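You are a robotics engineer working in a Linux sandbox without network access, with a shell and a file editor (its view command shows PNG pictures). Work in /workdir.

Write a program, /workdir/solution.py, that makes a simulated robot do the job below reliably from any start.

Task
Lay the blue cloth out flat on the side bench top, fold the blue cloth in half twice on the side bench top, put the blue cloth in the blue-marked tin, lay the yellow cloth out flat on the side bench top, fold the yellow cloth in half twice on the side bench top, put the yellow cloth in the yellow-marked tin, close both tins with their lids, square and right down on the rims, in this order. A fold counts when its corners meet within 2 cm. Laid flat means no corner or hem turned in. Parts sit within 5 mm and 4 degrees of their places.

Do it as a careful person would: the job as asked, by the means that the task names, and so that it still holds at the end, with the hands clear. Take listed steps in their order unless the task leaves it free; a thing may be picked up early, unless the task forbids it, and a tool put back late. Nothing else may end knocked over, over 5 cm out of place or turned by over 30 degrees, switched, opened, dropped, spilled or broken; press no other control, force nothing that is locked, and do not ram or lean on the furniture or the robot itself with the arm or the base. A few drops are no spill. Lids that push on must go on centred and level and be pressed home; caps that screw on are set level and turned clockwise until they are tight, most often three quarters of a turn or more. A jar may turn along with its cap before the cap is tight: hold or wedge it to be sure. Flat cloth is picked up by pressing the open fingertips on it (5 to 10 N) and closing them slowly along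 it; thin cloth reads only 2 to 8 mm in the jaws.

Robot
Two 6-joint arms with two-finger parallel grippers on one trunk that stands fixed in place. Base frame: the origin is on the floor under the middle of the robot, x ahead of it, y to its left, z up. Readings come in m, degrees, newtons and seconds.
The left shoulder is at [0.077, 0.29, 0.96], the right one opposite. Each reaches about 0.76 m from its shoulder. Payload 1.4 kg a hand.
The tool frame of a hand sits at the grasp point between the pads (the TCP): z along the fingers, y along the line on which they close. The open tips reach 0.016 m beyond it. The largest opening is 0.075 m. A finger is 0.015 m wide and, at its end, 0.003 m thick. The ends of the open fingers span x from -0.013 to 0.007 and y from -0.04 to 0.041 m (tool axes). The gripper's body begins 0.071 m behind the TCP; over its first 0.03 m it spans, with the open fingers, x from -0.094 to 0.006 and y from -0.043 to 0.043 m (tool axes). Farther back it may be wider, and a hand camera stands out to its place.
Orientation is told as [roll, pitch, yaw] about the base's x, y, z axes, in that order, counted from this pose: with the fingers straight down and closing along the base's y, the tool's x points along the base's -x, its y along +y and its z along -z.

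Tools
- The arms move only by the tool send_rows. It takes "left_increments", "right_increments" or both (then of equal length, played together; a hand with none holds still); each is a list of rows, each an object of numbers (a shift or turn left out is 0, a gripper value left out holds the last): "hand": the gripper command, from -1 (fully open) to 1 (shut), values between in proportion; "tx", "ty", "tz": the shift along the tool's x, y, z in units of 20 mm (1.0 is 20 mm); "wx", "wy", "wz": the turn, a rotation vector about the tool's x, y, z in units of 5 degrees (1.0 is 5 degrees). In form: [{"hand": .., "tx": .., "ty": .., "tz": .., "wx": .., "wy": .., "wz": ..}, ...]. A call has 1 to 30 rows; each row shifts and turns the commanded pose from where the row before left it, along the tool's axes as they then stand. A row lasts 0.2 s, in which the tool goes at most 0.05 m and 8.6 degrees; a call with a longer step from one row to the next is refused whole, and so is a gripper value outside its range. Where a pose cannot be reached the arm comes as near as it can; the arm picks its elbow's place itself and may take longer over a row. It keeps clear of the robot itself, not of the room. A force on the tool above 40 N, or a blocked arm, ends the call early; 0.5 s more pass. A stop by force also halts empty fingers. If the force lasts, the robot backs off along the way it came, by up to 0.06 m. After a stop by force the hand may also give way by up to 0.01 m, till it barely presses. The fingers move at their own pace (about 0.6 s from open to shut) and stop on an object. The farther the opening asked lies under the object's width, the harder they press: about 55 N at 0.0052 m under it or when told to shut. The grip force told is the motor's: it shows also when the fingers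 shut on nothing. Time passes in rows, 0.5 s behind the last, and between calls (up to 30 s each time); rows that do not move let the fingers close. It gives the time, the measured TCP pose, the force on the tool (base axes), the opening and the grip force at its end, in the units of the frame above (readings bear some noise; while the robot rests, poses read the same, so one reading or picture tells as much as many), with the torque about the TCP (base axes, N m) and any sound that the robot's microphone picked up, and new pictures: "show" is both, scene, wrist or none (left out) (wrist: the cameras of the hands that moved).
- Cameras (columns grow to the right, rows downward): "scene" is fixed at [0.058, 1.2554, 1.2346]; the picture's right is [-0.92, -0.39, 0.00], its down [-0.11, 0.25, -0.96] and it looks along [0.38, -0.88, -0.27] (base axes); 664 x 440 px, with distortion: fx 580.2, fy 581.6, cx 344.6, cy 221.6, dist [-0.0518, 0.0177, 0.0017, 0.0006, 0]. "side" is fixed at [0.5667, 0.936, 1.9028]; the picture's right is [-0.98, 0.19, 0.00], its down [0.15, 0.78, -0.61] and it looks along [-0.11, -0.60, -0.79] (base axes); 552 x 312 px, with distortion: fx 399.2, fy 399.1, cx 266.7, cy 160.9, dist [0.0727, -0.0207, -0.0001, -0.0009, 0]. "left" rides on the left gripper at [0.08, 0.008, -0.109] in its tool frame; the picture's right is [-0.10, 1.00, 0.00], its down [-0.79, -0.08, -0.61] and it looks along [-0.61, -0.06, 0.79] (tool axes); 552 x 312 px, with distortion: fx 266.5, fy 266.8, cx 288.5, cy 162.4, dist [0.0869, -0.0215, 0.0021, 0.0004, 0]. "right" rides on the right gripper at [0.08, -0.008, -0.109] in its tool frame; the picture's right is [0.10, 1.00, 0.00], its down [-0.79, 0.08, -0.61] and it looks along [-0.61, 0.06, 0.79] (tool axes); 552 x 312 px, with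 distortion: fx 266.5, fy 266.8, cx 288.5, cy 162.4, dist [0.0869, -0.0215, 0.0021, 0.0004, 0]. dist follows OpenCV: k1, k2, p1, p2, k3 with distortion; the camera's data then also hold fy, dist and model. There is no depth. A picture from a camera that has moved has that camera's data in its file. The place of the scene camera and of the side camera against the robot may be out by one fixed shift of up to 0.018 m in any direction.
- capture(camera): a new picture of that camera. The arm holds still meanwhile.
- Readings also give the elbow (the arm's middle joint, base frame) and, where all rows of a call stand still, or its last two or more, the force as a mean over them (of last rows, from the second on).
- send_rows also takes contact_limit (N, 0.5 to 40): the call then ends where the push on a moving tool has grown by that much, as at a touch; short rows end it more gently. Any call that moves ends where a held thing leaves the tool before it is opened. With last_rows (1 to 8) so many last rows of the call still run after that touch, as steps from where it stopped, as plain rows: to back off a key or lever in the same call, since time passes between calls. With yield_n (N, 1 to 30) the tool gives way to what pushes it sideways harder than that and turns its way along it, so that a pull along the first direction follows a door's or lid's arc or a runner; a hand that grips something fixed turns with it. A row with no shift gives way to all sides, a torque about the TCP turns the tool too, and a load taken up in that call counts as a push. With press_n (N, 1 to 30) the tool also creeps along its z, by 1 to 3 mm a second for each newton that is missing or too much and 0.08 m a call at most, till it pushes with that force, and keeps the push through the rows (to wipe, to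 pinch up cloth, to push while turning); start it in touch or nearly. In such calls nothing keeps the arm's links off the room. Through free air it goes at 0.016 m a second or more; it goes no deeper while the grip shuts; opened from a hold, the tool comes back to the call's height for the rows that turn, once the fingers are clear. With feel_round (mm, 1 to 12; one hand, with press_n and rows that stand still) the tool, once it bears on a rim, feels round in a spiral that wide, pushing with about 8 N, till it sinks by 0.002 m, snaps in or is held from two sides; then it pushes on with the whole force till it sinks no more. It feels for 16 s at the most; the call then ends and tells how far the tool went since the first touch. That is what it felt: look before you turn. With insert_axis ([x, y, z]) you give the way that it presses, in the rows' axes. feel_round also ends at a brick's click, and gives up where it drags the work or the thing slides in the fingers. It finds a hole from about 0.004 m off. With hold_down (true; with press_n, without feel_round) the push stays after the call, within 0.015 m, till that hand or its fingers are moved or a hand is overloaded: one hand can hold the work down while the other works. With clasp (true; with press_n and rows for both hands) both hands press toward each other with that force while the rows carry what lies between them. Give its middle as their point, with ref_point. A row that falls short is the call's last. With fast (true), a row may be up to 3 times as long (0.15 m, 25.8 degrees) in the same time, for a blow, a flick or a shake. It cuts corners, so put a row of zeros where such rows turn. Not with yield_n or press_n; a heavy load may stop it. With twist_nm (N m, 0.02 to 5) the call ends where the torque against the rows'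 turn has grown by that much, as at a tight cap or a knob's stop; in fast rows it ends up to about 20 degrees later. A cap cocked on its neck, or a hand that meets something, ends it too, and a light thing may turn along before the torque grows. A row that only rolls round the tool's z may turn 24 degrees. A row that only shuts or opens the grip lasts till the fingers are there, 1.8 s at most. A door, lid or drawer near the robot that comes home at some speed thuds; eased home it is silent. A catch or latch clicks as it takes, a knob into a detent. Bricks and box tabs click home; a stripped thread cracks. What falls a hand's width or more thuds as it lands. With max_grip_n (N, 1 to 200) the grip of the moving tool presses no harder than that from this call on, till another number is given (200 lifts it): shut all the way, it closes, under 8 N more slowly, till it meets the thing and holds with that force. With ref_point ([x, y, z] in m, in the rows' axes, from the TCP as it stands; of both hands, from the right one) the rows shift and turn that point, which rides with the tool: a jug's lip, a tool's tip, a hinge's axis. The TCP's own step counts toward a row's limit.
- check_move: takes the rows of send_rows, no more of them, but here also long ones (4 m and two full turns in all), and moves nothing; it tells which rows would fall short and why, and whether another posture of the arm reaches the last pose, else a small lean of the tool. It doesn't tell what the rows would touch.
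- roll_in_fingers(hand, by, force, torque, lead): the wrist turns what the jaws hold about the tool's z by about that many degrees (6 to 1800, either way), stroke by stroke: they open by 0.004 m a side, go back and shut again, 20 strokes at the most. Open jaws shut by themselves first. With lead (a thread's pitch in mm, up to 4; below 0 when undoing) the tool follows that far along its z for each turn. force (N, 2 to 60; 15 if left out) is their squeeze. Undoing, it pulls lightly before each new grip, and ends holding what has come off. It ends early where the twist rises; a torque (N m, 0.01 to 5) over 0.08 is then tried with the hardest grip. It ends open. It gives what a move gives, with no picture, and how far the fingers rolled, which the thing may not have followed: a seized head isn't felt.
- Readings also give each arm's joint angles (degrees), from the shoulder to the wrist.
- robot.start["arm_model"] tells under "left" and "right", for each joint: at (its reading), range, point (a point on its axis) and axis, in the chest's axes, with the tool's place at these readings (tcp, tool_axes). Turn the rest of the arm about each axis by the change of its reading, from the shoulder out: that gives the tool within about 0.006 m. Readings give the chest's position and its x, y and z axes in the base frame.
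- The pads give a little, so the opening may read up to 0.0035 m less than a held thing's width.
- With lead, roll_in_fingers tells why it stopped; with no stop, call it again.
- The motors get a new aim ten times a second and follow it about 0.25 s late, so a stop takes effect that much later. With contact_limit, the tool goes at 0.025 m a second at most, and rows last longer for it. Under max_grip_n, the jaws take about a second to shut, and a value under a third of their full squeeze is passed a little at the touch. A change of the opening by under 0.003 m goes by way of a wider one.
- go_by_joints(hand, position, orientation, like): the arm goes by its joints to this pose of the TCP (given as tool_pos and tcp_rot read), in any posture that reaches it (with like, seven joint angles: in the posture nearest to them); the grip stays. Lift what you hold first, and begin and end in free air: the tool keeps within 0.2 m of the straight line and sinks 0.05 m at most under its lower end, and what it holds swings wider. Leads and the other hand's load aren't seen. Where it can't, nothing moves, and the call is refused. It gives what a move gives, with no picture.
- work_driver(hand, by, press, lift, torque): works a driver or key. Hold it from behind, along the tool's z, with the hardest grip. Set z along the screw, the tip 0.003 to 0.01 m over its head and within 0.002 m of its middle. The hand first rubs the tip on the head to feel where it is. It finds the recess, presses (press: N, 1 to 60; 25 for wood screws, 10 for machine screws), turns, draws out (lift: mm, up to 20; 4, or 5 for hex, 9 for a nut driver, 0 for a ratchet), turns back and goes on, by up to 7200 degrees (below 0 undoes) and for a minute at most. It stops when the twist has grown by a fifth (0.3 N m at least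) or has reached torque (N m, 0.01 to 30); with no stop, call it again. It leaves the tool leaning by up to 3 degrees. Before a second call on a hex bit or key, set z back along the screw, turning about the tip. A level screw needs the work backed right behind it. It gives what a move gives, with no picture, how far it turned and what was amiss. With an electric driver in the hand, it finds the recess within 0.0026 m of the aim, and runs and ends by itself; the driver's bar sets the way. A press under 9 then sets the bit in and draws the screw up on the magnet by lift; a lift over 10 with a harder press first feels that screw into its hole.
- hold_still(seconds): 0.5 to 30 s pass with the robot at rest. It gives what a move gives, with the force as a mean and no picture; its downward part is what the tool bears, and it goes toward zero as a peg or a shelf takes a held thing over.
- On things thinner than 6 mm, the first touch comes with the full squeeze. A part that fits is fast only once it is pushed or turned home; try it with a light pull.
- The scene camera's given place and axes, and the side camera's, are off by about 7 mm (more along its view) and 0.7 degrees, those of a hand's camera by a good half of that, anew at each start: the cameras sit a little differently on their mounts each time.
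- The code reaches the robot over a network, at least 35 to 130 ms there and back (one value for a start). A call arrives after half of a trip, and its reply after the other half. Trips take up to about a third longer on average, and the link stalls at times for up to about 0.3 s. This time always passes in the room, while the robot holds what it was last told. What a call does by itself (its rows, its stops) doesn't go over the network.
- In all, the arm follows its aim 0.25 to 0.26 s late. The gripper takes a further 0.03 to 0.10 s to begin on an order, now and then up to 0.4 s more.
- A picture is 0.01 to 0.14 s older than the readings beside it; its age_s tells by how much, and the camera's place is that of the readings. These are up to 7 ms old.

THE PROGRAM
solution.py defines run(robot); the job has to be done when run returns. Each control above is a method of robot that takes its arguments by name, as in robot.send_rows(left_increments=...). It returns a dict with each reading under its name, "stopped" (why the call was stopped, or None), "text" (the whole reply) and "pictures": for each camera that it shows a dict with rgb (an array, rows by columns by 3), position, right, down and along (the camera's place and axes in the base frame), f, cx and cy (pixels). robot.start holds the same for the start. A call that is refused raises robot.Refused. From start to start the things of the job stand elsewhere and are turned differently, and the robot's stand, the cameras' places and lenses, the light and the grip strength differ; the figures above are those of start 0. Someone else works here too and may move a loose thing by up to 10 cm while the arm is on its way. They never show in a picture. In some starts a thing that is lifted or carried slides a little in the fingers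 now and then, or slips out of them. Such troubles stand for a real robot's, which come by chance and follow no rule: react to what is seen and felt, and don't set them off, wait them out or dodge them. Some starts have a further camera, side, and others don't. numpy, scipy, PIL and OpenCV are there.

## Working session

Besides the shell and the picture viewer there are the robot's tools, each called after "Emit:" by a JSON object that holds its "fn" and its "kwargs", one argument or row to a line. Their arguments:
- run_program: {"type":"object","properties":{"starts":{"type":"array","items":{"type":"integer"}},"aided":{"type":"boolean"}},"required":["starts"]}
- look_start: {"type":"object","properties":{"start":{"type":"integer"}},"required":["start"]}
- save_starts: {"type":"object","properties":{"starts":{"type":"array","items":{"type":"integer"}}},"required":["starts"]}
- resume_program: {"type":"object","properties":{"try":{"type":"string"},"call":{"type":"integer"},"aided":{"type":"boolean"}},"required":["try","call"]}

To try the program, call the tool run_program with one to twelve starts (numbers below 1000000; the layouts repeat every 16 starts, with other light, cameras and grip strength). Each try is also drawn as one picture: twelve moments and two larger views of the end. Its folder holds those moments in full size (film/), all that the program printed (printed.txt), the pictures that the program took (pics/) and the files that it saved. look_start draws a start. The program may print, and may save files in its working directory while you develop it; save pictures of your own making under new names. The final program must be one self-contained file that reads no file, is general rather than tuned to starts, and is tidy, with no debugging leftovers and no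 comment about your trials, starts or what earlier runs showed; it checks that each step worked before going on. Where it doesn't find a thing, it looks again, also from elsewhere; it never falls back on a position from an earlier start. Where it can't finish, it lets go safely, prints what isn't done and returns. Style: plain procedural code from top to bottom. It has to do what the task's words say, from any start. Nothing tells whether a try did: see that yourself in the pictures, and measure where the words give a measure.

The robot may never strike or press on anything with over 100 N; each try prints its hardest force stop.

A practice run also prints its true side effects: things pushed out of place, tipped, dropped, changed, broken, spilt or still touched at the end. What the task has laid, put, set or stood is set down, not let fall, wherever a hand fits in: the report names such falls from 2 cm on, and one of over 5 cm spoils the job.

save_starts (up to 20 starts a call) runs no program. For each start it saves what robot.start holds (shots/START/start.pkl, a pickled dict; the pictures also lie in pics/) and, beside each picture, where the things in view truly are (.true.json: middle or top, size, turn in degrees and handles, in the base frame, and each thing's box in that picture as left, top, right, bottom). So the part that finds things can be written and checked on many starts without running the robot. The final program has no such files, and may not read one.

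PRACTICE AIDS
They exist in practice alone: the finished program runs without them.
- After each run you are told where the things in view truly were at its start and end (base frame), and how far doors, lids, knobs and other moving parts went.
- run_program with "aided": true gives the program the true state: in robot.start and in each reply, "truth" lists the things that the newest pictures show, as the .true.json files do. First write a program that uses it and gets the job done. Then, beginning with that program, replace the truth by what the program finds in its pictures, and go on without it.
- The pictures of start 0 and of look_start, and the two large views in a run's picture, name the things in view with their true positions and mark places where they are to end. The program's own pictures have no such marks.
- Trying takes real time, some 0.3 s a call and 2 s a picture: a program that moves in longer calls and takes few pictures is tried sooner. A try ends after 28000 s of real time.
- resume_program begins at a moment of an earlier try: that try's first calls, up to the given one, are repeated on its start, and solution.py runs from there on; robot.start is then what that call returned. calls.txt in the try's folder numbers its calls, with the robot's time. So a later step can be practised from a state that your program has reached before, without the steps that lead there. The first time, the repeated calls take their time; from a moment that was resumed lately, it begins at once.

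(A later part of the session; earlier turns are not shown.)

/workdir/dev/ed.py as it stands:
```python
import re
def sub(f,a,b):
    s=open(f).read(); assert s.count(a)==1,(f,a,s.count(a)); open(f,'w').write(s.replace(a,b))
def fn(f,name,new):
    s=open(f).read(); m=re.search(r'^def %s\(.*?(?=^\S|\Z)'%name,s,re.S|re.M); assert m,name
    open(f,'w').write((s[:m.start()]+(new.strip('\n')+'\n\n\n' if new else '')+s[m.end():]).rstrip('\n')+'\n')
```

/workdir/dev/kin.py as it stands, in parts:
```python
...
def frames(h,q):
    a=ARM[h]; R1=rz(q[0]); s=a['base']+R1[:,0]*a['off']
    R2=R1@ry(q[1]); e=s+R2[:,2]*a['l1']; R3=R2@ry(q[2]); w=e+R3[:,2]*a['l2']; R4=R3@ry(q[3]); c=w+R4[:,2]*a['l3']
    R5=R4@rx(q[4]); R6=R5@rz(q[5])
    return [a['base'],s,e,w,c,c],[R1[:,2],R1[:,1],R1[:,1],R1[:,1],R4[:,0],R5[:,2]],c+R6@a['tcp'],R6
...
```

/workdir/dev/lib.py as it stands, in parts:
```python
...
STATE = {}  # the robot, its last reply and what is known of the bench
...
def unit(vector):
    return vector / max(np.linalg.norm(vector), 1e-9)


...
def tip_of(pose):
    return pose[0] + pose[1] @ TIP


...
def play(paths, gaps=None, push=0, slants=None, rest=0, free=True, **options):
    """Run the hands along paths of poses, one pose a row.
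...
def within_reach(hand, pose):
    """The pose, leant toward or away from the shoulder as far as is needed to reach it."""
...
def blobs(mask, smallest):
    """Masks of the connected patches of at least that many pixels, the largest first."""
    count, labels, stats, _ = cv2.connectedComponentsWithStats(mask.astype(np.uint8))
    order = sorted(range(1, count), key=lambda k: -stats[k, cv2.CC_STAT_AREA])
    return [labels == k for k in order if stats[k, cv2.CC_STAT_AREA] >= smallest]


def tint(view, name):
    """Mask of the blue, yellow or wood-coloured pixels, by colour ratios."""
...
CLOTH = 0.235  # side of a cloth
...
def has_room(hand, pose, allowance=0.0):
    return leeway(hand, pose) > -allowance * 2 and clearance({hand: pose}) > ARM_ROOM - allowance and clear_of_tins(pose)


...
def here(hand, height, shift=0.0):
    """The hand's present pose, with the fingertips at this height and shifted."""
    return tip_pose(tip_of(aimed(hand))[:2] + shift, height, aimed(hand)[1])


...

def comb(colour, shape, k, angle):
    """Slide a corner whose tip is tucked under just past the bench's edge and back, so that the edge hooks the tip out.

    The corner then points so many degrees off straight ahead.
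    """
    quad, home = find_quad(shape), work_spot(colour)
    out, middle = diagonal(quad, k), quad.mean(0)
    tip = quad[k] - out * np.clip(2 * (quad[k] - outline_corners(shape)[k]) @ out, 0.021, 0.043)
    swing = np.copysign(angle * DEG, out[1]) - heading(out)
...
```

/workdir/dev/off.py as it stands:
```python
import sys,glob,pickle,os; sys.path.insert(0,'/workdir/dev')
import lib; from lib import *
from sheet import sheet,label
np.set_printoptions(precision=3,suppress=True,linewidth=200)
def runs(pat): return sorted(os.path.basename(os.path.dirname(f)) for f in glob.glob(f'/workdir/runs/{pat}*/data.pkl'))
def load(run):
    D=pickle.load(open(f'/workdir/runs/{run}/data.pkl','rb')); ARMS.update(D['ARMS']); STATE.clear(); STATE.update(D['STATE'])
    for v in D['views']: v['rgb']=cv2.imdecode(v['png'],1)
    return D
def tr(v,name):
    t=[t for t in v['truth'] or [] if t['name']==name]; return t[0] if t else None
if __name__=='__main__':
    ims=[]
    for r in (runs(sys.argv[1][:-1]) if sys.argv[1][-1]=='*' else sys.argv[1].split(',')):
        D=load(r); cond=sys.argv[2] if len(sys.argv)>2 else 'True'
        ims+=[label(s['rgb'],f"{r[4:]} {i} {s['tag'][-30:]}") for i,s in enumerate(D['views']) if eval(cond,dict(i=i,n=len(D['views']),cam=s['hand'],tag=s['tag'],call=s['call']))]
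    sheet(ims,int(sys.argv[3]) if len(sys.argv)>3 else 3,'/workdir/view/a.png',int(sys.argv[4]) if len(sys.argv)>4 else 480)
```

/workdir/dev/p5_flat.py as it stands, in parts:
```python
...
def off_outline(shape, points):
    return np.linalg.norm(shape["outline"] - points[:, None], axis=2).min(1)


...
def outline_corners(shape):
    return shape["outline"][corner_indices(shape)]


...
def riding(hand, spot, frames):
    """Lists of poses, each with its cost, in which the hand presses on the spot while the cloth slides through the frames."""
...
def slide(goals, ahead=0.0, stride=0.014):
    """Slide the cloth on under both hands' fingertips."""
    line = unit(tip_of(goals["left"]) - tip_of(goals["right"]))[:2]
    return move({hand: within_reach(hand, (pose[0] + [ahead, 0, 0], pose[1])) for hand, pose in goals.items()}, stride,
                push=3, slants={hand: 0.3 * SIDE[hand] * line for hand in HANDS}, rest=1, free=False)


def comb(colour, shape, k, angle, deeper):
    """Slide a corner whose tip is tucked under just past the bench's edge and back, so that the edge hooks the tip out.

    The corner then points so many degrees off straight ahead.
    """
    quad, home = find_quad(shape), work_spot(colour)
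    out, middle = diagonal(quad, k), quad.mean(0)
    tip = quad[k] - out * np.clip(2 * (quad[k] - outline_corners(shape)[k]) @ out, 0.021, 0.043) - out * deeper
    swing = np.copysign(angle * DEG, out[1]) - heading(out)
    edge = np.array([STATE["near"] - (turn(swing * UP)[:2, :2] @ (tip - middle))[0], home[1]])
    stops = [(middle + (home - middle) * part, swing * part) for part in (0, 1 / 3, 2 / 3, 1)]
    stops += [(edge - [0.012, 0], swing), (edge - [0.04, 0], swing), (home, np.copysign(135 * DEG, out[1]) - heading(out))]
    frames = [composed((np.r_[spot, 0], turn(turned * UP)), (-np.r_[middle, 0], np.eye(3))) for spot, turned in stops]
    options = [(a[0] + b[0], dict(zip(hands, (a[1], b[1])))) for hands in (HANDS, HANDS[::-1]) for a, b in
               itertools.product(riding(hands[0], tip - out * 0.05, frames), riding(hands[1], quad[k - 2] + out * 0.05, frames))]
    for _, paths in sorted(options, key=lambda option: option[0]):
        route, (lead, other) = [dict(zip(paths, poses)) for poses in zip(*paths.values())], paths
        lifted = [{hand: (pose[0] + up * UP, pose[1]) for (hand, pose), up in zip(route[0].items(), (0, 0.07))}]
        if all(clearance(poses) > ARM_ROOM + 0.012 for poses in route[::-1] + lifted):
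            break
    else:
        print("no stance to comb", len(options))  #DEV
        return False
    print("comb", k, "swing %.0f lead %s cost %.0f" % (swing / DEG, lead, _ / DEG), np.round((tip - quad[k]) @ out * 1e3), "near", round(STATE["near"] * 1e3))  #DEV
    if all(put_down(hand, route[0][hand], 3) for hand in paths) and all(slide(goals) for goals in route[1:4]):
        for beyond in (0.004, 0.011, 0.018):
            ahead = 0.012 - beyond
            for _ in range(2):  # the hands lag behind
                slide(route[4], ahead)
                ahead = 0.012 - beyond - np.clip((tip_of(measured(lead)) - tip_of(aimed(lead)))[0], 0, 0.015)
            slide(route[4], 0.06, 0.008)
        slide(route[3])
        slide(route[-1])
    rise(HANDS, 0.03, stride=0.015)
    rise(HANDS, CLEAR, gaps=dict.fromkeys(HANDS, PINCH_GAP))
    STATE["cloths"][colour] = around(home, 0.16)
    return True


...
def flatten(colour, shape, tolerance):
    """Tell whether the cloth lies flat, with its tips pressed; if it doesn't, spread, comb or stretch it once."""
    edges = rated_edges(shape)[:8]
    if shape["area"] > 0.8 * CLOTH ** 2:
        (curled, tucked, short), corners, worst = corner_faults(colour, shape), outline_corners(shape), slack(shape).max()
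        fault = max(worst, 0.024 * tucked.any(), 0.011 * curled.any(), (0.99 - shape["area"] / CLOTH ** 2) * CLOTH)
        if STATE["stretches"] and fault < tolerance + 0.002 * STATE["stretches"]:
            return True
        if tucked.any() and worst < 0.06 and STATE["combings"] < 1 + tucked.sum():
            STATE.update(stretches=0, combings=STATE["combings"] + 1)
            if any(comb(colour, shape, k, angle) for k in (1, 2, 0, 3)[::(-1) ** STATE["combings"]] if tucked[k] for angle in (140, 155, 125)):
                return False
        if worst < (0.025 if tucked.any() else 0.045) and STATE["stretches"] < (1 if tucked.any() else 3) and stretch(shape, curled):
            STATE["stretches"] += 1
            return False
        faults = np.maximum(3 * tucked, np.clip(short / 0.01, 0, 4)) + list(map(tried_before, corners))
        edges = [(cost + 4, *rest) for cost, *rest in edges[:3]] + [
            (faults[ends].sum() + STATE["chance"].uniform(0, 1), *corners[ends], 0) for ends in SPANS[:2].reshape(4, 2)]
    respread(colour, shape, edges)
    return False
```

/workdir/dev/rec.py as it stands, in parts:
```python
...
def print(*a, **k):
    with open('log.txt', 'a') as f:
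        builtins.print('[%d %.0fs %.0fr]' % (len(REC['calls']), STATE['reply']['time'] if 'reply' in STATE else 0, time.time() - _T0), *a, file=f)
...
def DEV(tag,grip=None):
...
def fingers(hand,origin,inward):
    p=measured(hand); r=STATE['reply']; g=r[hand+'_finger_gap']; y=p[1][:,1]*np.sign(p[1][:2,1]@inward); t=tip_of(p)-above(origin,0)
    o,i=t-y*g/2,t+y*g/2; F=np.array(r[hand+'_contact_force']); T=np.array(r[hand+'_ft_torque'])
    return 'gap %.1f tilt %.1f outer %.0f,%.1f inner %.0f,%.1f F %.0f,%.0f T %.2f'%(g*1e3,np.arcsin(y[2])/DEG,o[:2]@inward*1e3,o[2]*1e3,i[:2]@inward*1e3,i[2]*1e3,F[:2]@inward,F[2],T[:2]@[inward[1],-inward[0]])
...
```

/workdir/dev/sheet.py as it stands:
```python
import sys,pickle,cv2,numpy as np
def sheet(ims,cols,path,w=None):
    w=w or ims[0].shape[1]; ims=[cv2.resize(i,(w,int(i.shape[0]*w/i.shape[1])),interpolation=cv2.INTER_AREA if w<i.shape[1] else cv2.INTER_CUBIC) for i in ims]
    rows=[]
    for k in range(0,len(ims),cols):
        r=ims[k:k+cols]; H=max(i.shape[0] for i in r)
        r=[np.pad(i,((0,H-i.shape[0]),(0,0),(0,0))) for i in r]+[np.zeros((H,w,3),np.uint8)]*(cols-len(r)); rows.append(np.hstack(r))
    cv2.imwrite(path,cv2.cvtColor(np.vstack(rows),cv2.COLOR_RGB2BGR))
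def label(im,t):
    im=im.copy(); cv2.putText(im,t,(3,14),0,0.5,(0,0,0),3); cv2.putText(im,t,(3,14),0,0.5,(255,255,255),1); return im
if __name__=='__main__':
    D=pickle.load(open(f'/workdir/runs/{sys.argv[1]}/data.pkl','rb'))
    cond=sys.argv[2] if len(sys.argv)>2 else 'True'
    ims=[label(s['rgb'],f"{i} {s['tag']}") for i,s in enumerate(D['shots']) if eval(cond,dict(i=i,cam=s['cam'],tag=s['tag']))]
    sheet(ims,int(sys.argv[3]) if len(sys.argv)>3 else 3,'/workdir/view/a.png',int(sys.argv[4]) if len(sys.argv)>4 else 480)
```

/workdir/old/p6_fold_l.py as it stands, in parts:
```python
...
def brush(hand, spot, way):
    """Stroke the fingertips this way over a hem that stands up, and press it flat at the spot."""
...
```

```bash
cd /workdir/dev; ls -d ../old old 2>/dev/null; mkdir -p ../old; for f in p4_hold p5_flat p6_fold p8_run; do cp $f.py ../old/${f}_m.py; done; python3 - <<'E'
from ed import *
f='p5_flat.py'
sub(f,"np.clip(2 * (quad[k] - outline_corners(shape)[k]) @ out, 0.021, 0.043) - out * deeper","np.clip(2 * off_outline(shape, quad)[k] - 0.004, 0.021, 0.07)")
sub(f,'def comb(colour, shape, k, angle, deeper):','def comb(colour, shape, k, angle):')
sub(f,"riding(hands[0], tip - out * 0.05, frames)","riding(hands[0], tip - out * 0.055, frames)")
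sub(f,"riding(hands[1], quad[k - 2] + out * 0.05, frames)","riding(hands[1], outline_corners(shape)[k - 2] + out * 0.042, frames)")
sub(f,"(0.004, 0.011, 0.018)","(0.004, 0.013, 0.023)")
sub(f,"""        slide(route[-1])
""","""        if slide(route[-1]):
            brush(lead, frames[-1][1][:2, :2] @ (quad[k] - tip + out * 0.043))
""")
sub(f,'''def comb(''','''def brush(hand, shift):
    """Skim the shut fingertips outward over a tip that is curled back on top, and press it flat."""
    path = [within_reach(hand, here(hand, up, shift * part)) for part, up in
            zip(np.r_[0, np.linspace(0, 1, 9), 1, 1], [0.005] + [0.006] * 8 + [0.004, 0.002, 0])]
    if all(has_room(hand, pose) for pose in path):
        play({hand: path}, push=[0] * len(path) + [2, 4], rest=3, free=False)
        print("NOTE brushed", fingers(hand, tip_of(path[-1])[:2], unit(shift)).split("inner")[1][:-7])  #DEV


def comb(''')
sub(f,'''    if shape["area"] > 0.8 * CLOTH ** 2:
''','''    stuck = shape["area"] < STATE["area"] + 0.04 * CLOTH ** 2  # the last spreading got it no farther
    if shape["area"] > (0.72 if stuck else 0.8) * CLOTH ** 2:
''')
sub(f,"worst < 0.06 and","worst < (0.085 if stuck else 0.06) and")
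E
sed -n '/^def flatten/,$p' p5_flat.py
```

```text
../old
def flatten(colour, shape, tolerance):
    """Tell whether the cloth lies flat, with its tips pressed; if it doesn't, spread, comb or stretch it once."""
    edges = rated_edges(shape)[:8]
    stuck = shape["area"] < STATE["area"] + 0.04 * CLOTH ** 2  # the last spreading got it no farther
    if shape["area"] > (0.72 if stuck else 0.8) * CLOTH ** 2:
        (curled, tucked, short), corners, worst = corner_faults(colour, shape), outline_corners(shape), slack(shape).max()
        fault = max(worst, 0.024 * tucked.any(), 0.011 * curled.any(), (0.99 - shape["area"] / CLOTH ** 2) * CLOTH)
        if STATE["stretches"] and fault < tolerance + 0.002 * STATE["stretches"]:
            return True
        if tucked.any() and worst < (0.085 if stuck else 0.06) and STATE["combings"] < 1 + tucked.sum():
            STATE.update(stretches=0, combings=STATE["combings"] + 1)
            if any(comb(colour, shape, k, angle) for k in (1, 2, 0, 3)[::(-1) ** STATE["combings"]] if tucked[k] for angle in (140, 155, 125)):
                return False
        if worst < (0.025 if tucked.any() else 0.045) and STATE["stretches"] < (1 if tucked.any() else 3) and stretch(shape, curled):
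            STATE["stretches"] += 1
            return False
        faults = np.maximum(3 * tucked, np.clip(short / 0.01, 0, 4)) + list(map(tried_before, corners))
        edges = [(cost + 4, *rest) for cost, *rest in edges[:3]] + [
            (faults[ends].sum() + STATE["chance"].uniform(0, 1), *corners[ends], 0) for ends in SPANS[:2].reshape(4, 2)]
    respread(colour, shape, edges)
    return False
```

```bash
cd /workdir/dev; cat big.py | head -20; python3 big.py '087*' "v['tag'] in ('off','fold2','drawn','stowed','in','pinched')" 3 450 2>&1 | tail -3
```

```text
from off import *
# big.py RUN cond cols px [w h]: wide crops round the fingertips
ims=[]
for r in sum([runs(p) for p in sys.argv[1].split(',')],[]):
    D=load(r)
    for i,v in enumerate(D['views']):
        if v['hand'] in HANDS and eval(sys.argv[2],dict(r=r,i=i,tag=v['tag'],cam=v['hand'],call=v['call'],col=v.get('colour'))):
            c,w=project(v,tip_of(v['tool'])).astype(int); a,b=(int(x) for x in sys.argv[5:7]) if len(sys.argv)>5 else (160,70)
            im=v['rgb'][max(w-b-20,0):w+b-20,c-a:c+a].astype(float); im*=200/np.percentile(im.max(2),90)
            ims.append(label(cv2.resize(np.clip(im,0,255).astype(np.uint8),(640,640*b//a),interpolation=cv2.INTER_CUBIC),r[:4]+r[9:]+' %d '%v['call']+v['tag'][-20:]))
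sheet(ims,int(sys.argv[3]),'/workdir/view/a.png',int(sys.argv[4]))
                              ~~~~^^^^^^^^^^^^^^^^^^^^^^^^^^^^^^^^^^^^^^^^^^^^^^^^^^^^^^^^^^^^^^^^^^^^^^^^^^^^^^^^^^^^^^^^^
  File "<string>", line 1, in <module>
NameError: name 'v' is not defined
```

```bash
cd /workdir/dev; cat > t_z.py <<'E'
from off import *
# t_z.py RUN cond cols px : crops round the cloth in any camera
ims=[]
for r in sum([runs(p) for p in sys.argv[1].split(',')],[]):
    D=load(r)
    for i,v in enumerate(D['views']):
        if eval(sys.argv[2],dict(r=r,i=i,tag=v['tag'],cam=v['hand'],call=v['call'],col=v.get('colour'))):
            m=blobs(tint(v,v.get('colour') or 'blue'),20)
            if not m: continue
            y,x=np.nonzero(m[0]); cy,cx=(y.min()+y.max())//2,(x.min()+x.max())//2; a=max(np.ptp(x)//2+8,int(np.ptp(y)*.75)+8); b=int(a/1.5)
            im=np.pad(v['rgb'],((400,400),(400,400),(0,0)))[400+cy-b:400+cy+b,400+cx-a:400+cx+a].astype(float); im*=210/np.percentile(v['rgb'][m[0]].max(1),95)
            ims.append(label(cv2.resize(np.clip(im,0,255).astype(np.uint8),(600,400),interpolation=cv2.INTER_CUBIC),r[:4]+r[9:]+' %d '%v['call']+v['tag'][-14:]))
sheet(ims,int(sys.argv[3]),'/workdir/view/a.png',int(sys.argv[4]))
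E
python3 t_z.py '087*' "tag in ('fold2','drawn') or (cam in HANDS and (37<call<50 or call>88))" 3 420
```

```text
Traceback (most recent call last):
  File "/workdir/dev/t_z.py", line 7, in <module>
    if eval(sys.argv[2],dict(r=r,i=i,tag=v['tag'],cam=v['hand'],call=v['call'],col=v.get('colour'))):
       ~~~~^^^^^^^^^^^^^^^^^^^^^^^^^^^^^^^^^^^^^^^^^^^^^^^^^^^^^^^^^^^^^^^^^^^^^^^^^^^^^^^^^^^^^^^^^
  File "<string>", line 1, in <module>
NameError: name 'HANDS' is not defined
```

View /workdir/view/a.png

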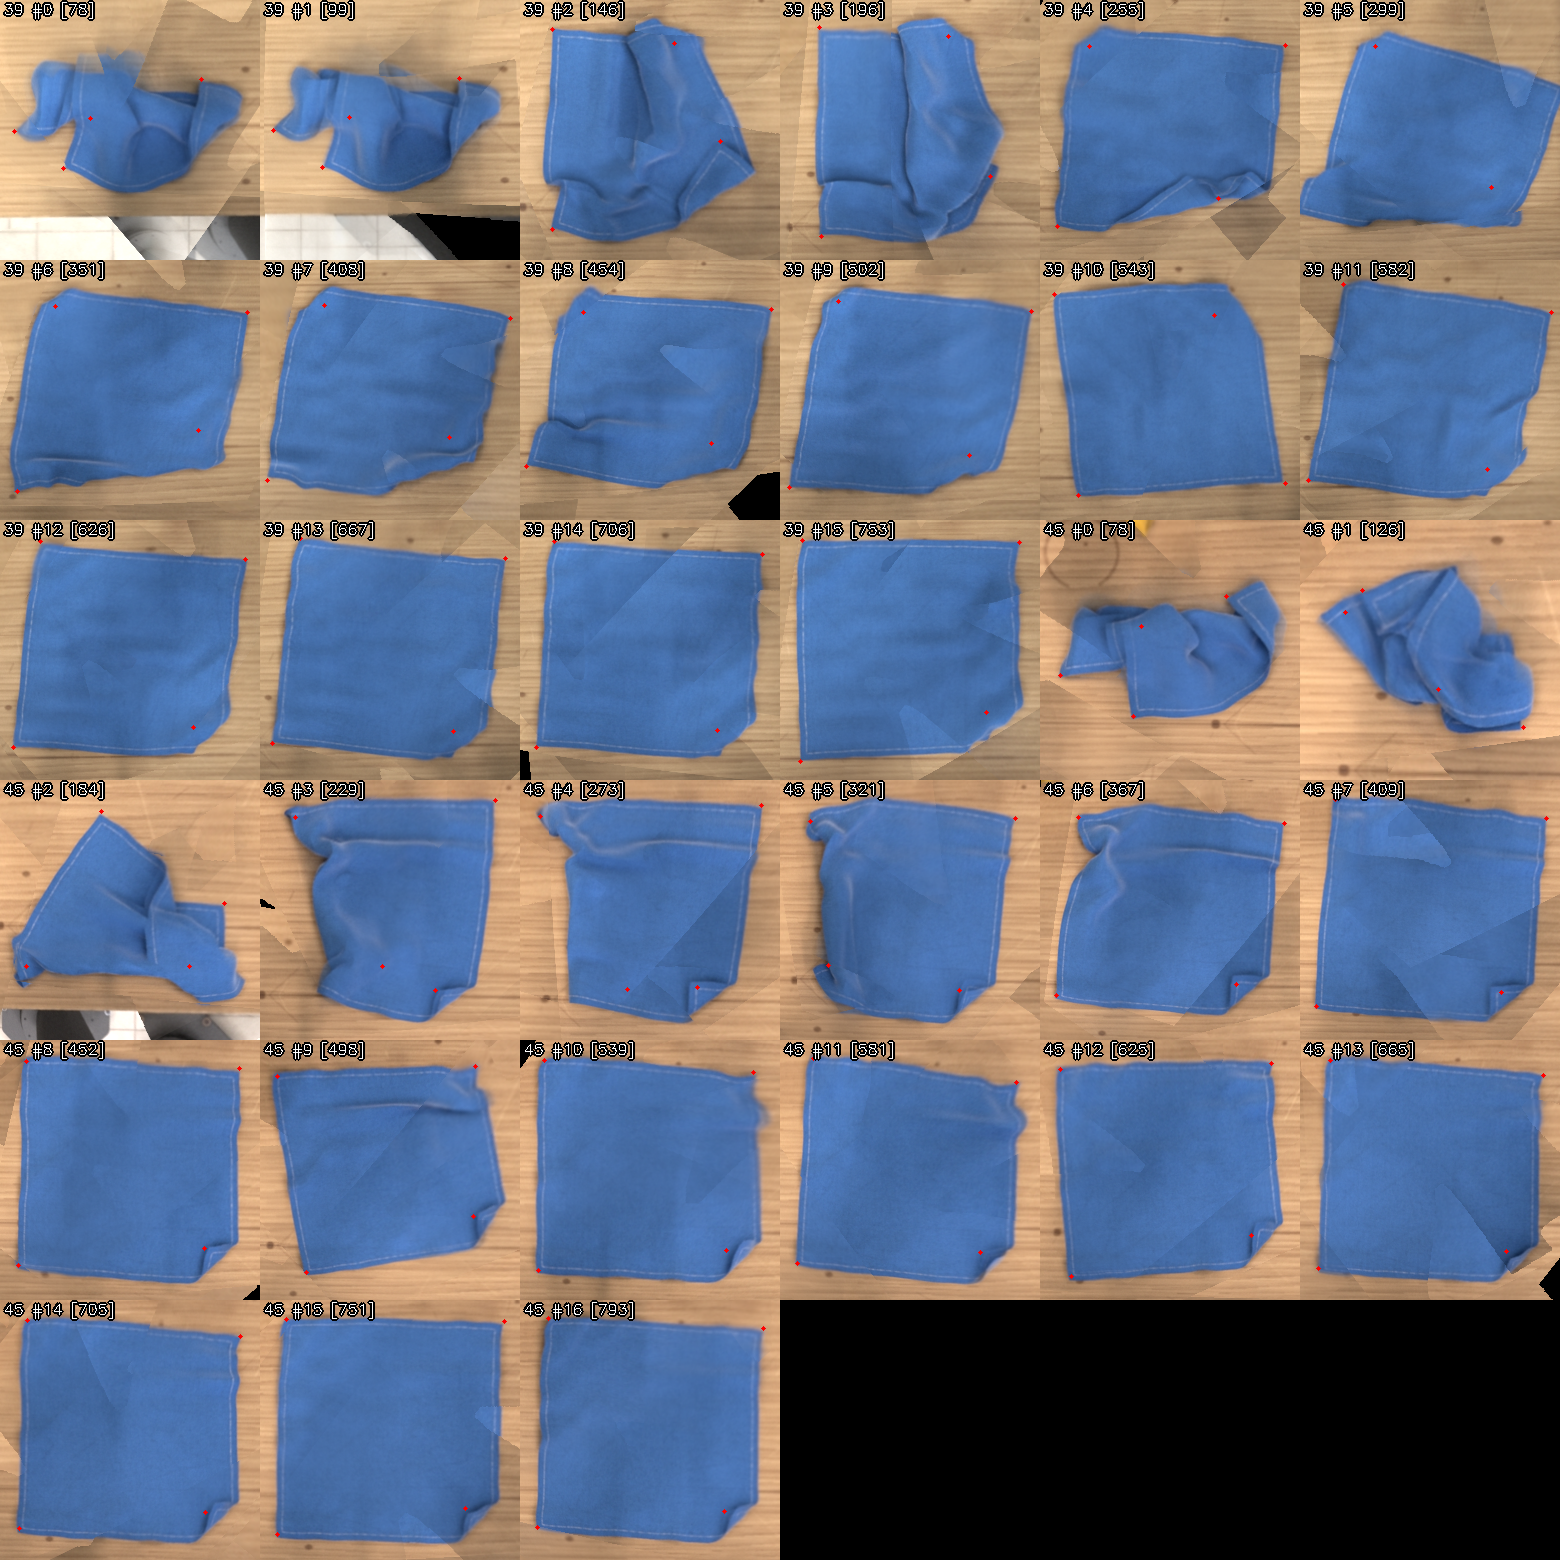

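```bash
cd /workdir/dev; python3 t_z.py '087*' "tag in ('fold2','drawn') or (cam in ('left','right') and (37<call<50 or call>88))" 3 420
```

```text
(no output)
```

View /workdir/view/a.png

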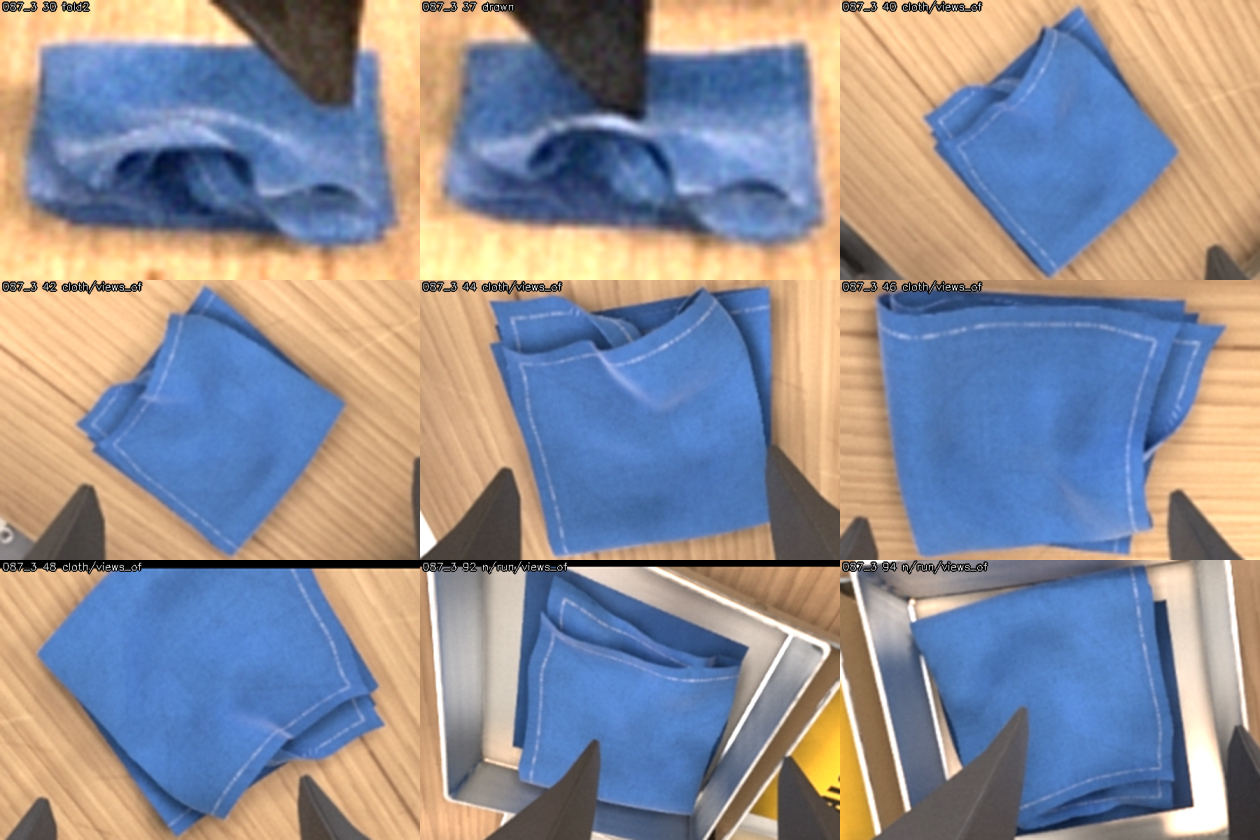

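```bash
cd /workdir/dev; cat t_g.py | head -30; python3 t_g.py '085*' '082*' '080*' 2>&1 | cut -c1-200 | head -70
```

```text
from off import *
for r in sum([runs(p) for p in sys.argv[1].split(',')],[]):
    D=pickle.load(open(f'/workdir/runs/{r}/data.pkl','rb')); V=D['views']; o=None
    I=lambda v:str(np.round(v*1e3).astype(int).tolist()).replace(' ','')
    for v in V:
        t=v['colour'] and tr(v,v['colour']+' cloth')
        if not t: continue
        c=np.array(t['own_corners'])-[0,0,.73]
        if v['tag']=='state' and t['lies_open']>.8:
            m=c[:,:2]-c[:,:2].mean(0); o=[(m@d).argmax() for d in ([1,1],[-1,1],[-1,-1],[1,-1])]; z=c[o,2]
        if v['tag']=='fold1': c=c[o]; print('\n'+r[2]+r[9:],v['colour'][0],'z',I(z),'top-bot L',I(c[1]-c[0]),'R',I(c[2]-c[3]),end=' '); b=c[0]*[1,1,0]
        if v['tag']=='fold2': c=c[o]; print('F2',I(c-b),end=' ')

532 b z [1,3,1,3] top-bot L [-5,-10,-5] R [32,-11,1] F2 [[-1,3,7],[-12,-9,4],[24,-15,13],[-8,-10,4]] 
533 b z [1,1,1,1] top-bot L [14,12,0] R [-3,11,2] F2 [[0,20,1],[16,33,1],[18,30,14],[9,20,21]] 
533 b z [1,1,1,2] top-bot L [8,10,-1] R [2,8,4] F2 [[0,3,3],[8,11,4],[-1,9,5],[-6,1,15]] 
534 b z [1,1,7,1] top-bot L [-3,2,1] R [-8,6,2] F2 [[0,3,1],[-2,6,3],[10,1,5],[-13,-81,6]] 
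536 b z [1,2,1,1] top-bot L [-6,2,1] R [-4,0,0] F2 [[-1,2,4],[-18,-3,2],[-16,-6,16],[-17,-23,16]] 
536 b z [1,1,1,6] top-bot L [-5,4,1] R [-8,1,0] F2 [[-2,-4,1],[-7,-1,3],[-6,-16,20],[-11,-21,5]] 
538 b z [1,1,13,1] top-bot L [3,-1,1] R [0,6,12] F2 [[7,16,1],[8,14,2],[23,10,3],[14,27,12]] 
538 b z [17,1,7,1] top-bot L [3,-17,5] R [11,-10,-5] F2 [[-2,2,1],[-5,-23,2],[13,13,7],[-7,-19,13]] 
540 b z [6,1,1,3] top-bot L [-5,2,3] R [-6,4,4] F2 [[-1,2,1],[-9,2,1],[-10,-4,18],[-14,-11,11]] 
540 y z [12,3,5,2] top-bot L [-3,-2,8] R [-3,-2,5] F2 [[0,0,1],[-1,0,3],[2,6,5],[2,1,7]] 
541 b z [1,4,1,1] top-bot L [-6,-5,5] R [-5,3,0] F2 [[5,11,1],[1,10,6],[3,5,15],[5,3,14]] 
541 y z [4,1,1,3] top-bot L [2,-18,1] R [-7,3,2] F2 [[0,3,1],[9,-10,2],[-4,7,9],[2,-1,14]] 
543 b z [1,6,1,1] top-bot L [-3,-11,12] R [26,-6,0] F2 [[2,5,1],[-3,-6,4],[23,8,8],[2,21,1]] 
543 b z [7,3,1,9] top-bot L [-9,3,0] R [-2,2,0] F2 [[-1,7,1],[-22,1,3],[-20,-2,15],[-18,-26,18]] 
546 b z [3,3,1,1] top-bot L [-6,-2,4] R [-1,6,0] F2 [[-4,0,1],[-6,1,1],[-4,2,12],[2,1,12]] 
547 b z [3,1,1,1] top-bot L [-6,-3,0] R [-8,4,0] F2 [[-1,2,1],[-6,2,2],[-3,0,6],[1,-5,18]] 
```

```bash
cd /workdir/runs; python3 - <<'E'
import glob,re
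for f in sorted(glob.glob('0[78][0-9]_start*/log.txt')):
    if f<'076': continue
    L=[re.sub(r'^\[.*?\] *','',l.strip()) for l in open(f)]
    for i,l in enumerate(L):
        if l.startswith('stowed'):
            o=[]
            for tag in ('drawn','pinched','peeled','in ','off','stowed'):
                m=[x for x in L[max(i-45,0):i+1] if x.startswith(tag) and not x.startswith('in tin')]
                if m:
                    g=re.search(r'\](\d+\.\d)$',m[-1]); o.append('%s %s%s'%(tag[:4],m[-1].split()[2],'/'+g[1] if g and tag not in('drawn','stowed') else ''))
            print(f[:-8],' | '.join(o),l.split(' top')[0].split('] ')[-1])
E
```

```text
076_start13 draw 21 | pinc 17/2.7 | in  15/2.7 | off 25 | stow 16 [[0,3,5],[4,-8,15],[-1,3,9],[-3,3,6]]
077_start13 draw 16 | pinc 25/2.0 | in  46/2.0 | off 44 | stow 44 [[-15,-17,6],[15,15,9],[11,19,5],[-11,-18,14]]
078_start13 draw 13 | pinc 27/2.7 | in  26/2.7 | off 27 | stow 17 [[3,3,5],[-3,-6,19],[1,0,12],[-1,4,8]]
079_start13 draw 15 | pinc 21/2.7 | peel 50/2.7 | in  41/2.7 | off 22 | stow 18 [[-2,-5,20],[-1,-2,19],[0,3,5],[3,3,5]]
079_start16 draw 22 | pinc 17/2.1 | peel 79/2.1 | in  27/2.1 | off 27 | stow 27 [[8,-6,4],[10,-8,5],[-13,6,5],[-5,8,7]]
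079_start18 draw 17 | pinc 35/3.9 | peel 43/3.9 | in  43/3.9 | off 22 | stow 13 [[3,2,7],[-3,-1,14],[-4,-4,13],[4,3,6]]
079_start19 draw 42 | pinc 35/4.0 | peel 38/4.0 | in  41/4.0 | off 44 | stow 29 [[1,8,5],[-1,-19,18],[3,4,7],[-4,7,5]]
079_start2 draw 19 | pinc 20/2.6 | peel 18/2.6 | in  19/2.6 | off 16 | stow 18 [[-3,8,13],[-5,1,12],[2,-5,5],[6,-5,4]]
079_start4 draw 29 | pinc 31/2.4 | peel 90/2.4 | in  39/2.4 | off 40 | stow 44 [[-9,14,33],[0,12,26],[0,-13,5],[9,-14,5]]
079_start7 draw 29 | pinc 45/2.7 | peel 54/2.7 | in  47/2.7 | off 30 | stow 27 [[-7,0,15],[-5,5,17],[-2,3,5],[15,-9,6]]
080_start14 draw 20 | pinc 37/3.2 | peel 36/3.2 | in  39/3.2 | off 22 | stow 16 [[3,4,10],[6,1,8],[-3,-3,18],[-5,-2,19]]
080_start15 draw 16 | pinc 65/3.2 | peel 63/3.2 | in  66/3.2 | off 40 | stow 23 [[-9,-1,5],[1,1,12],[6,0,16],[3,0,25]]
081_start13 draw 13 | pinc 46/3.9 | peel 49/3.9 | in  49/3.9 | off 31 | stow 15 [[4,2,5],[-3,-6,16],[-2,-1,10],[1,4,6]]
082_start1 draw 23 | pinc 36/3.1 | peel 38/3.1 | in  36/3.1 | off 26 | stow 28 [[-2,1,8],[-15,-8,13],[5,4,24],[11,2,11]]
082_start1 draw 11 | pinc 29/2.5 | peel 23/2.5 | in  21/2.5 | off 17 | stow 12 [[2,1,6],[0,-6,5],[-3,2,14],[0,2,14]]
082_start10 draw 15 | pinc 36/2.5 | peel 37/2.5 | in  35/2.5 | off 23 | stow 17 [[2,5,7],[3,-5,5],[-9,-4,17],[3,5,8]]
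082_start10 draw 22 | pinc 27/2.7 | peel 31/2.7 | in  31/2.7 | off 27 | stow 24 [[5,8,15],[-8,-12,11],[6,1,5],[-2,4,8]]
082_start12 draw 18 | pinc 42/2.7 | peel 22/2.3 | in  24/2.3 | off 22 | stow 20 [[3,2,19],[5,3,21],[-5,-5,6],[-3,0,5]]
082_start23 draw 41 | pinc 39/3.0 | peel 38/3.0 | in  38/3.0 | off 32 | stow 32 [[13,3,5],[-15,-10,9],[8,-5,5],[-6,12,7]]
082_start25 draw 35 | pinc 25/3.2 | peel 24/3.2 | in  26/3.2 | off 42 | stow 39 [[4,12,5],[-4,-7,13],[13,-2,35],[-12,-2,5]]
082_start3 draw 22 | pinc 50/3.8 | peel 52/3.8 | in  54/3.8 | off 28 | stow 30 [[2,0,5],[-2,-3,21],[1,3,35],[-1,0,5]]
082_start3 draw 23 | pinc 36/2.9 | peel 37/2.9 | in  37/2.9 | off 31 | stow 23 [[0,4,6],[-5,-12,5],[0,4,5],[4,5,18]]
082_start31 draw 13 | pinc 32/5.4 | peel 32/5.4 | in  30/5.4 | off 27 | stow 10 [[-2,0,9],[3,-1,15],[1,-1,5],[-1,1,7]]
082_start5 draw 12 | pinc 40/2.9 | peel 40/2.9 | in  39/2.9 | off 30 | stow 19 [[-2,-1,20],[0,4,15],[3,6,13],[-2,-10,5]]
082_start5 draw 22 | pinc 45/2.9 | peel 43/2.9 | in  49/2.9 | off 21 | stow 20 [[-10,-1,5],[-3,3,9],[6,4,18],[7,-7,5]]
082_start8 draw 23 | pinc 55/3.6 | peel 55/3.6 | in  56/3.6 | off 36 | stow 28 [[1,0,5],[-10,-2,14],[8,2,32],[1,1,22]]
082_start8 draw 25 | pinc 42/3.2 | peel 39/3.2 | in  50/3.2 | off 34 | stow 30 [[4,-10,29],[-5,-1,17],[-1,8,5],[2,2,5]]
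084_start3 draw 9 | pinc 36/4.3 | peel 38/4.3 | in  39/4.1 | off 9 | stow 9 [[-2,-1,5],[2,-3,10],[3,2,7],[-3,2,6]]
085_start36 draw 23 | pinc 37/3.2 | peel 39/3.2 | in  36/3.0 | off 28 | stow 26 [[8,9,5],[0,-1,5],[-5,-6,9],[-2,-1,26]]
085_start40 draw 22 | pinc 36/2.6 | peel 33/2.6 | in  48/2.6 | off 38 | stow 15 [[-2,-4,13],[-1,2,18],[6,5,5],[-3,-4,5]]
085_start41 draw 17 | pinc 55/2.6 | peel 57/2.6 | in  59/2.6 | off 22 | stow 26 [[4,-9,21],[2,-8,21],[1,10,10],[-7,8,5]]
085_start41 draw 21 | pinc 41/3.0 | peel 41/3.0 | in  44/3.0 | off 37 | stow 23 [[4,4,6],[6,-4,7],[-1,6,22],[-9,-6,22]]
085_start46 draw 14 | pinc 28/4.3 | peel 27/4.3 | in  28/4.3 | off 34 | stow 31 [[-4,-15,27],[-1,8,10],[4,6,6],[2,2,5]]
085_start47 draw 19 | pinc 52/2.4 | peel 53/2.4 | in  89/2.4 | off 38 | stow 92 [[-8,-63,6],[17,14,5],[-2,29,7],[-7,19,22]]
087_start3 draw 18 | pinc 22/2.9 | peel 24/2.9 | in  22/2.9 | off 19 | stow 18 [[1,-2,5],[0,-5,12],[1,12,8],[-1,-6,7]]
```

```bash
cd /workdir/dev; python3 t_g.py '080*,082*' 2>&1 | sed 's/ F2.*//' | paste - - | cut -c1-200; grep -o "side_middle(shape, ends)[^,]*," ../runs/080_start14/solution.py ../runs/082_start3/solution.py; for s in 32 43; do grep -B14 -m1 "fold1" ../runs/085_start$s/log.txt | grep -v rock | cut -c1-170; done
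```

```text
	011 b z [1,1,1,1] top-bot L [-6,-5,0] R [-6,0,0]
014 b z [1,1,1,1] top-bot L [-8,3,2] R [-7,-1,0]	014 y z [1,1,1,8] top-bot L [-1,-3,0] R [-16,3,0] 
015 b z [2,2,1,11] top-bot L [-1,-2,3] R [-7,2,0]	017 y z [1,1,1,1] top-bot L [-3,-1,0] R [-8,5,-1]
024 y z [5,1,1,8] top-bot L [-11,9,0] R [-5,4,0]	026 y z [6,1,1,11] top-bot L [0,-17,1] R [4,-24,0]
028 y z [3,1,1,12] top-bot L [-14,-4,0] R [-14,2,0] 	028 y z [1,1,1,11] top-bot L [7,-12,1] R [-8,-4,0]
053 y z [14,1,1,6] top-bot L [-6,0,0] R [-7,-1,0]	06 b z [1,1,30,1] top-bot L [-1,-6,1] R [-8,-4,16]
06 b z [1,1,6,2] top-bot L [-6,-11,-3] R [9,-9,14]	09 b z [7,1,1,4] top-bot L [-9,-4,0] R [6,20,0]
21 b z [1,2,1,1] top-bot L [16,-5,2] R [8,-5,-3]	21 b z [1,1,1,1] top-bot L [-2,1,0] R [-1,4,0]
210 b z [1,1,1,20] top-bot L [-5,5,0] R [-1,-1,0]	210 y z [1,4,1,1] top-bot L [-2,-6,4] R [-7,-7,0]
212 b z [1,1,1,1] top-bot L [-6,1,1] R [-1,2,0]	212 y z [1,1,1,1] top-bot L [-6,4,2] R [-6,10,0] 
220 y z [1,6,1,2] top-bot L [-13,-11,6] R [-7,-10,0]	220 y z [8,1,1,1] top-bot L [-1,-2,0] R [-5,1,0] 
223 y z [7,12,5,10] top-bot L [-20,-15,10] R [-5,-10,3]	225 y z [3,3,1,6] top-bot L [7,11,10] R [-3,9,4]
227 y z [7,1,1,4] top-bot L [-4,8,0] R [-2,8,4] 	229 y z [4,1,1,3] top-bot L [-7,-3,0] R [-8,-1,0] 
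23 b z [1,1,8,1] top-bot L [-5,-2,0] R [-5,-6,4]	23 b z [1,1,3,1] top-bot L [-1,2,0] R [-11,0,5]
231 y z [1,12,1,6] top-bot L [0,5,15] R [-12,3,3]	231 b z [2,2,1,9] top-bot L [-19,-9,0] R [-8,-4,0] 
25 b z [5,1,3,1] top-bot L [-2,0,2] R [-4,9,4]	25 y z [6,1,2,1] top-bot L [-4,-4,3] R [2,1,2]
28 b z [4,5,1,1] top-bot L [14,-3,2] R [18,-4,3]	28 b z [13,1,1,8] top-bot L [-4,0,0] R [0,4,4]
../runs/080_start14/solution.py:side_middle(shape, ends),
../runs/082_start3/solution.py:side_middle(shape, ends) + unit(ends[0] - ends[1]) * 0.002,
[427 815s 1476r]    follow [0 1] 0.97
[432 824s 1484r]    follow [0 2] 0.94
[439 835s 1497r] NOTE tilt -0.1
[439 835s 1497r] NOTE tilt 0.9
[441 843s 1513r] move cut short: stopped in row 20 (left hand): the held thing left the tool; the commanded pose is now the measured one
[444 851s 1533r]   pinch left [0.42 0.19] yaw -92 lean 15 corner 0 off 94 gap 6.2 tilt -0.3 outer -3,0.0 inner 3,-0.0 F -2,6 T 0.06
[445 851s 1534r]   pinch right [ 0.42 -0.05] yaw 89 lean 15 corner 3 off 96 gap 1.6 tilt 0.6 outer -1,1.3 inner 0,1.3 F -1,13 T 0.04
[449 860s 1554r] taut at 0.233 of 0.251
[454 869s 1575r] fold1 pairs 12 [330,178,6]+[5,10,5] 34 [351,-64,2]+[-32,11,-1] top 21 0.51
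[276 536s 987r] flat? area 1.03 [ -8.  -2.  -3.  -2.  -0. -10.] [100. 100. 111. 114.] [1. 1. 2. 1.]
[279 539s 989r]    follow [0 0] 0.97
[285 549s 1000r]    follow [-2  2] 0.97
[292 560s 1012r] NOTE tilt -0.0
[292 560s 1012r] NOTE tilt -0.2
[295 576s 1040r]   pinch left [0.37 0.15] yaw -83 lean 15 corner 3 off 104 gap 1.8 tilt -0.4 outer -4,1.0 inner -3,1.0 F 1,6 T -0.04
[296 576s 1041r]   pinch right [ 0.41 -0.08] yaw 99 lean 15 corner 1 off 100 gap 6.6 tilt 0.7 outer -2,3.1 inner 4,3.2 F 2,11 T -0.05
[301 586s 1066r] taut at 0.231 of 0.251
[306 596s 1089r] fold1 pairs 17 [332,165,1]+[-3,-11,12] 27 [326,-81,1]+[26,-6,0] top 19 0.52
```

```bash
cd /workdir/runs; python3 - <<'E'
import glob,re
for f in sorted(glob.glob('08[025]_start*/log.txt')):
    L=[re.sub(r'^\[.*?\] *','',l.strip()) for l in open(f)]
    for i,l in enumerate(L):
        if l.startswith('fold1'):
            p=[x for x in L[max(i-12,0):i] if x.startswith('pinch ')][-2:]; t=[x for x in L[i-4:i] if x.startswith('taut')]
            g=re.findall(r'(\d+) \[.*?\]\+\[.*?\]',l)
            fl=[x for x in L[:i] if x.startswith('flat?')][-1]; G=[list(map(float,a.split())) for a in re.findall(r'\[(.*?)\]',fl)]
            print('%2d'%max(map(int,g)),f[1:3]+':'+f[9:-8],g,[x.split('gap ')[1].split()[0] for x in p],[x.split('yaw ')[1].split()[0] for x in p],t[0].split()[2],fl.split()[2],'w%d a%d g%d'%tuple(max(a) for a in G))
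E
```

```text
 8 80:11 ['8', '6'] ['1.9', '2.0'] ['-85', '94'] 0.237 1.06 w-2 a118 g5
 9 80:14 ['9', '7'] ['2.0', '1.6'] ['-93', '88'] 0.235 1.05 w0 a122 g3
16 80:14 ['3', '16'] ['1.8', '1.8'] ['-80', '96'] 0.238 1.05 w6 a127 g4
 7 80:15 ['4', '7'] ['1.8', '1.8'] ['-93', '87'] 0.234 1.06 w-3 a119 g3
 9 80:17 ['3', '9'] ['2.3', '1.7'] ['-95', '85'] 0.237 1.08 w0 a113 g6
14 80:24 ['14', '6'] ['2.0', '2.0'] ['-98', '86'] 0.226 1.04 w9 a112 g14
24 80:26 ['17', '24'] ['1.7', '1.7'] ['-86', '93'] 0.234 1.05 w2 a155 g7
15 80:28 ['15', '14'] ['2.4', '2.1'] ['-92', '85'] 0.228 1.06 w3 a132 g3
14 80:28 ['14', '9'] ['2.4', '1.8'] ['-85', '95'] 0.232 1.07 w-1 a126 g7
 7 80:53 ['6', '7'] ['1.8', '1.8'] ['-89', '94'] 0.237 1.04 w10 a127 g10
18 80:6 ['6', '18'] ['1.7', '6.5'] ['-71', '108'] 0.234 1.03 w6 a126 g6
19 80:6 ['13', '19'] ['6.3', '7.0'] ['-90', '92'] 0.228 1.04 w5 a120 g6
21 80:9 ['10', '21'] ['1.9', '1.9'] ['-92', '88'] 0.225 1.04 w0 a107 g3
17 82:1 ['17', '10'] ['1.7', '2.0'] ['-73', '107'] 0.233 1.06 w-1 a122 g5
 4 82:1 ['2', '4'] ['1.7', '2.0'] ['-98', '83'] 0.234 1.05 w-2 a115 g4
 7 82:10 ['7', '1'] ['1.9', '1.7'] ['-94', '88'] 0.229 1.05 w2 a122 g4
10 82:10 ['7', '10'] ['1.9', '1.7'] ['-87', '94'] 0.236 1.06 w4 a110 g4
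 6 82:12 ['6', '2'] ['2.3', '2.0'] ['-91', '89'] 0.236 1.04 w-1 a105 g2
12 82:12 ['7', '12'] ['2.3', '2.0'] ['-98', '83'] 0.241 1.08 w3 a123 g5
18 82:20 ['18', '12'] ['1.4', '1.8'] ['-94', '85'] 0.238 1.07 w-1 a110 g4
 5 82:20 ['2', '5'] ['1.8', '1.8'] ['-94', '88'] 0.243 1.08 w1 a113 g5
27 82:23 ['27', '12'] ['1.7', '1.3'] ['-79', '102'] 0.236 1.04 w5 a130 g10
16 82:25 ['16', '10'] ['1.8', '1.8'] ['-83', '97'] 0.228 1.04 w3 a138 g4
 9 82:27 ['9', '9'] ['1.9', '1.9'] ['-96', '83'] 0.215 1.05 w0 a121 g2
 8 82:29 ['8', '8'] ['1.9', '6.7'] ['-84', '95'] 0.238 1.10 w-5 a116 g3
 9 82:3 ['5', '9'] ['2.0', '1.7'] ['-87', '93'] 0.231 1.05 w0 a126 g4
12 82:3 ['2', '12'] ['2.0', '2.0'] ['-86', '95'] 0.233 1.05 w1 a165 g7
16 82:31 ['16', '13'] ['1.8', '1.8'] ['-86', '94'] 0.242 1.06 w1 a111 g6
21 82:31 ['21', '9'] ['1.8', '1.8'] ['-83', '97'] 0.224 1.05 w-2 a110 g1
11 82:5 ['3', '11'] ['1.8', '1.7'] ['-94', '85'] 0.234 1.05 w4 a123 g4
 6 82:5 ['6', '3'] ['1.8', '2.0'] ['-90', '87'] 0.236 1.05 w6 a117 g5
19 82:8 ['14', '19'] ['7.6', '1.6'] ['-96', '86'] 0.232 1.03 w2 a122 g3
 6 82:8 ['4', '6'] ['1.6', '2.4'] ['-93', '87'] 0.229 1.02 w4 a115 g4
34 85:32 ['12', '34'] ['6.2', '1.6'] ['-92', '89'] 0.233 1.07 w0 a125 g5
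18 85:33 ['18', '12'] ['1.8', '1.8'] ['-93', '89'] 0.233 1.06 w1 a108 g4
13 85:33 ['13', '9'] ['2.2', '1.8'] ['-87', '94'] 0.225 1.04 w0 a129 g3
10 85:34 ['4', '10'] ['1.9', '1.9'] ['-98', '82'] 0.237 1.06 w3 a141 g3
 6 85:36 ['6', '4'] ['1.9', '1.9'] ['-86', '95'] 0.240 1.02 w5 a133 g6
 8 85:36 ['6', '8'] ['1.9', '1.9'] ['-91', '91'] 0.232 1.03 w1 a108 g3
13 85:38 ['3', '13'] ['1.8', '1.8'] ['-96', '85'] 0.236 1.08 w0 a125 g6
18 85:38 ['18', '16'] ['1.8', '7.8'] ['-86', '97'] 0.229 1.03 w9 a129 g11
 8 85:40 ['6', '8'] ['1.8', '1.8'] ['-91', '90'] 0.229 1.05 w-1 a115 g2
 9 85:40 ['9', '6'] ['1.8', '1.8'] ['-83', '98'] 0.238 1.06 w-2 a124 g6
 9 85:41 ['9', '6'] ['1.7', '1.7'] ['-91', '86'] 0.237 1.04 w7 a115 g5
18 85:41 ['18', '8'] ['1.7', '1.7'] ['-99', '77'] 0.238 1.04 w9 a116 g12
27 85:43 ['17', '27'] ['1.8', '6.6'] ['-83', '99'] 0.231 1.03 w0 a114 g2
 9 85:43 ['9', '3'] ['1.8', '1.8'] ['-95', '85'] 0.229 1.03 w-1 a124 g4
 7 85:46 ['7', '6'] ['2.0', '2.3'] ['-86', '93'] 0.239 1.04 w2 a119 g8
 9 85:47 ['7', '9'] ['1.8', '1.8'] ['-85', '94'] 0.235 1.03 w3 a105 g2
```

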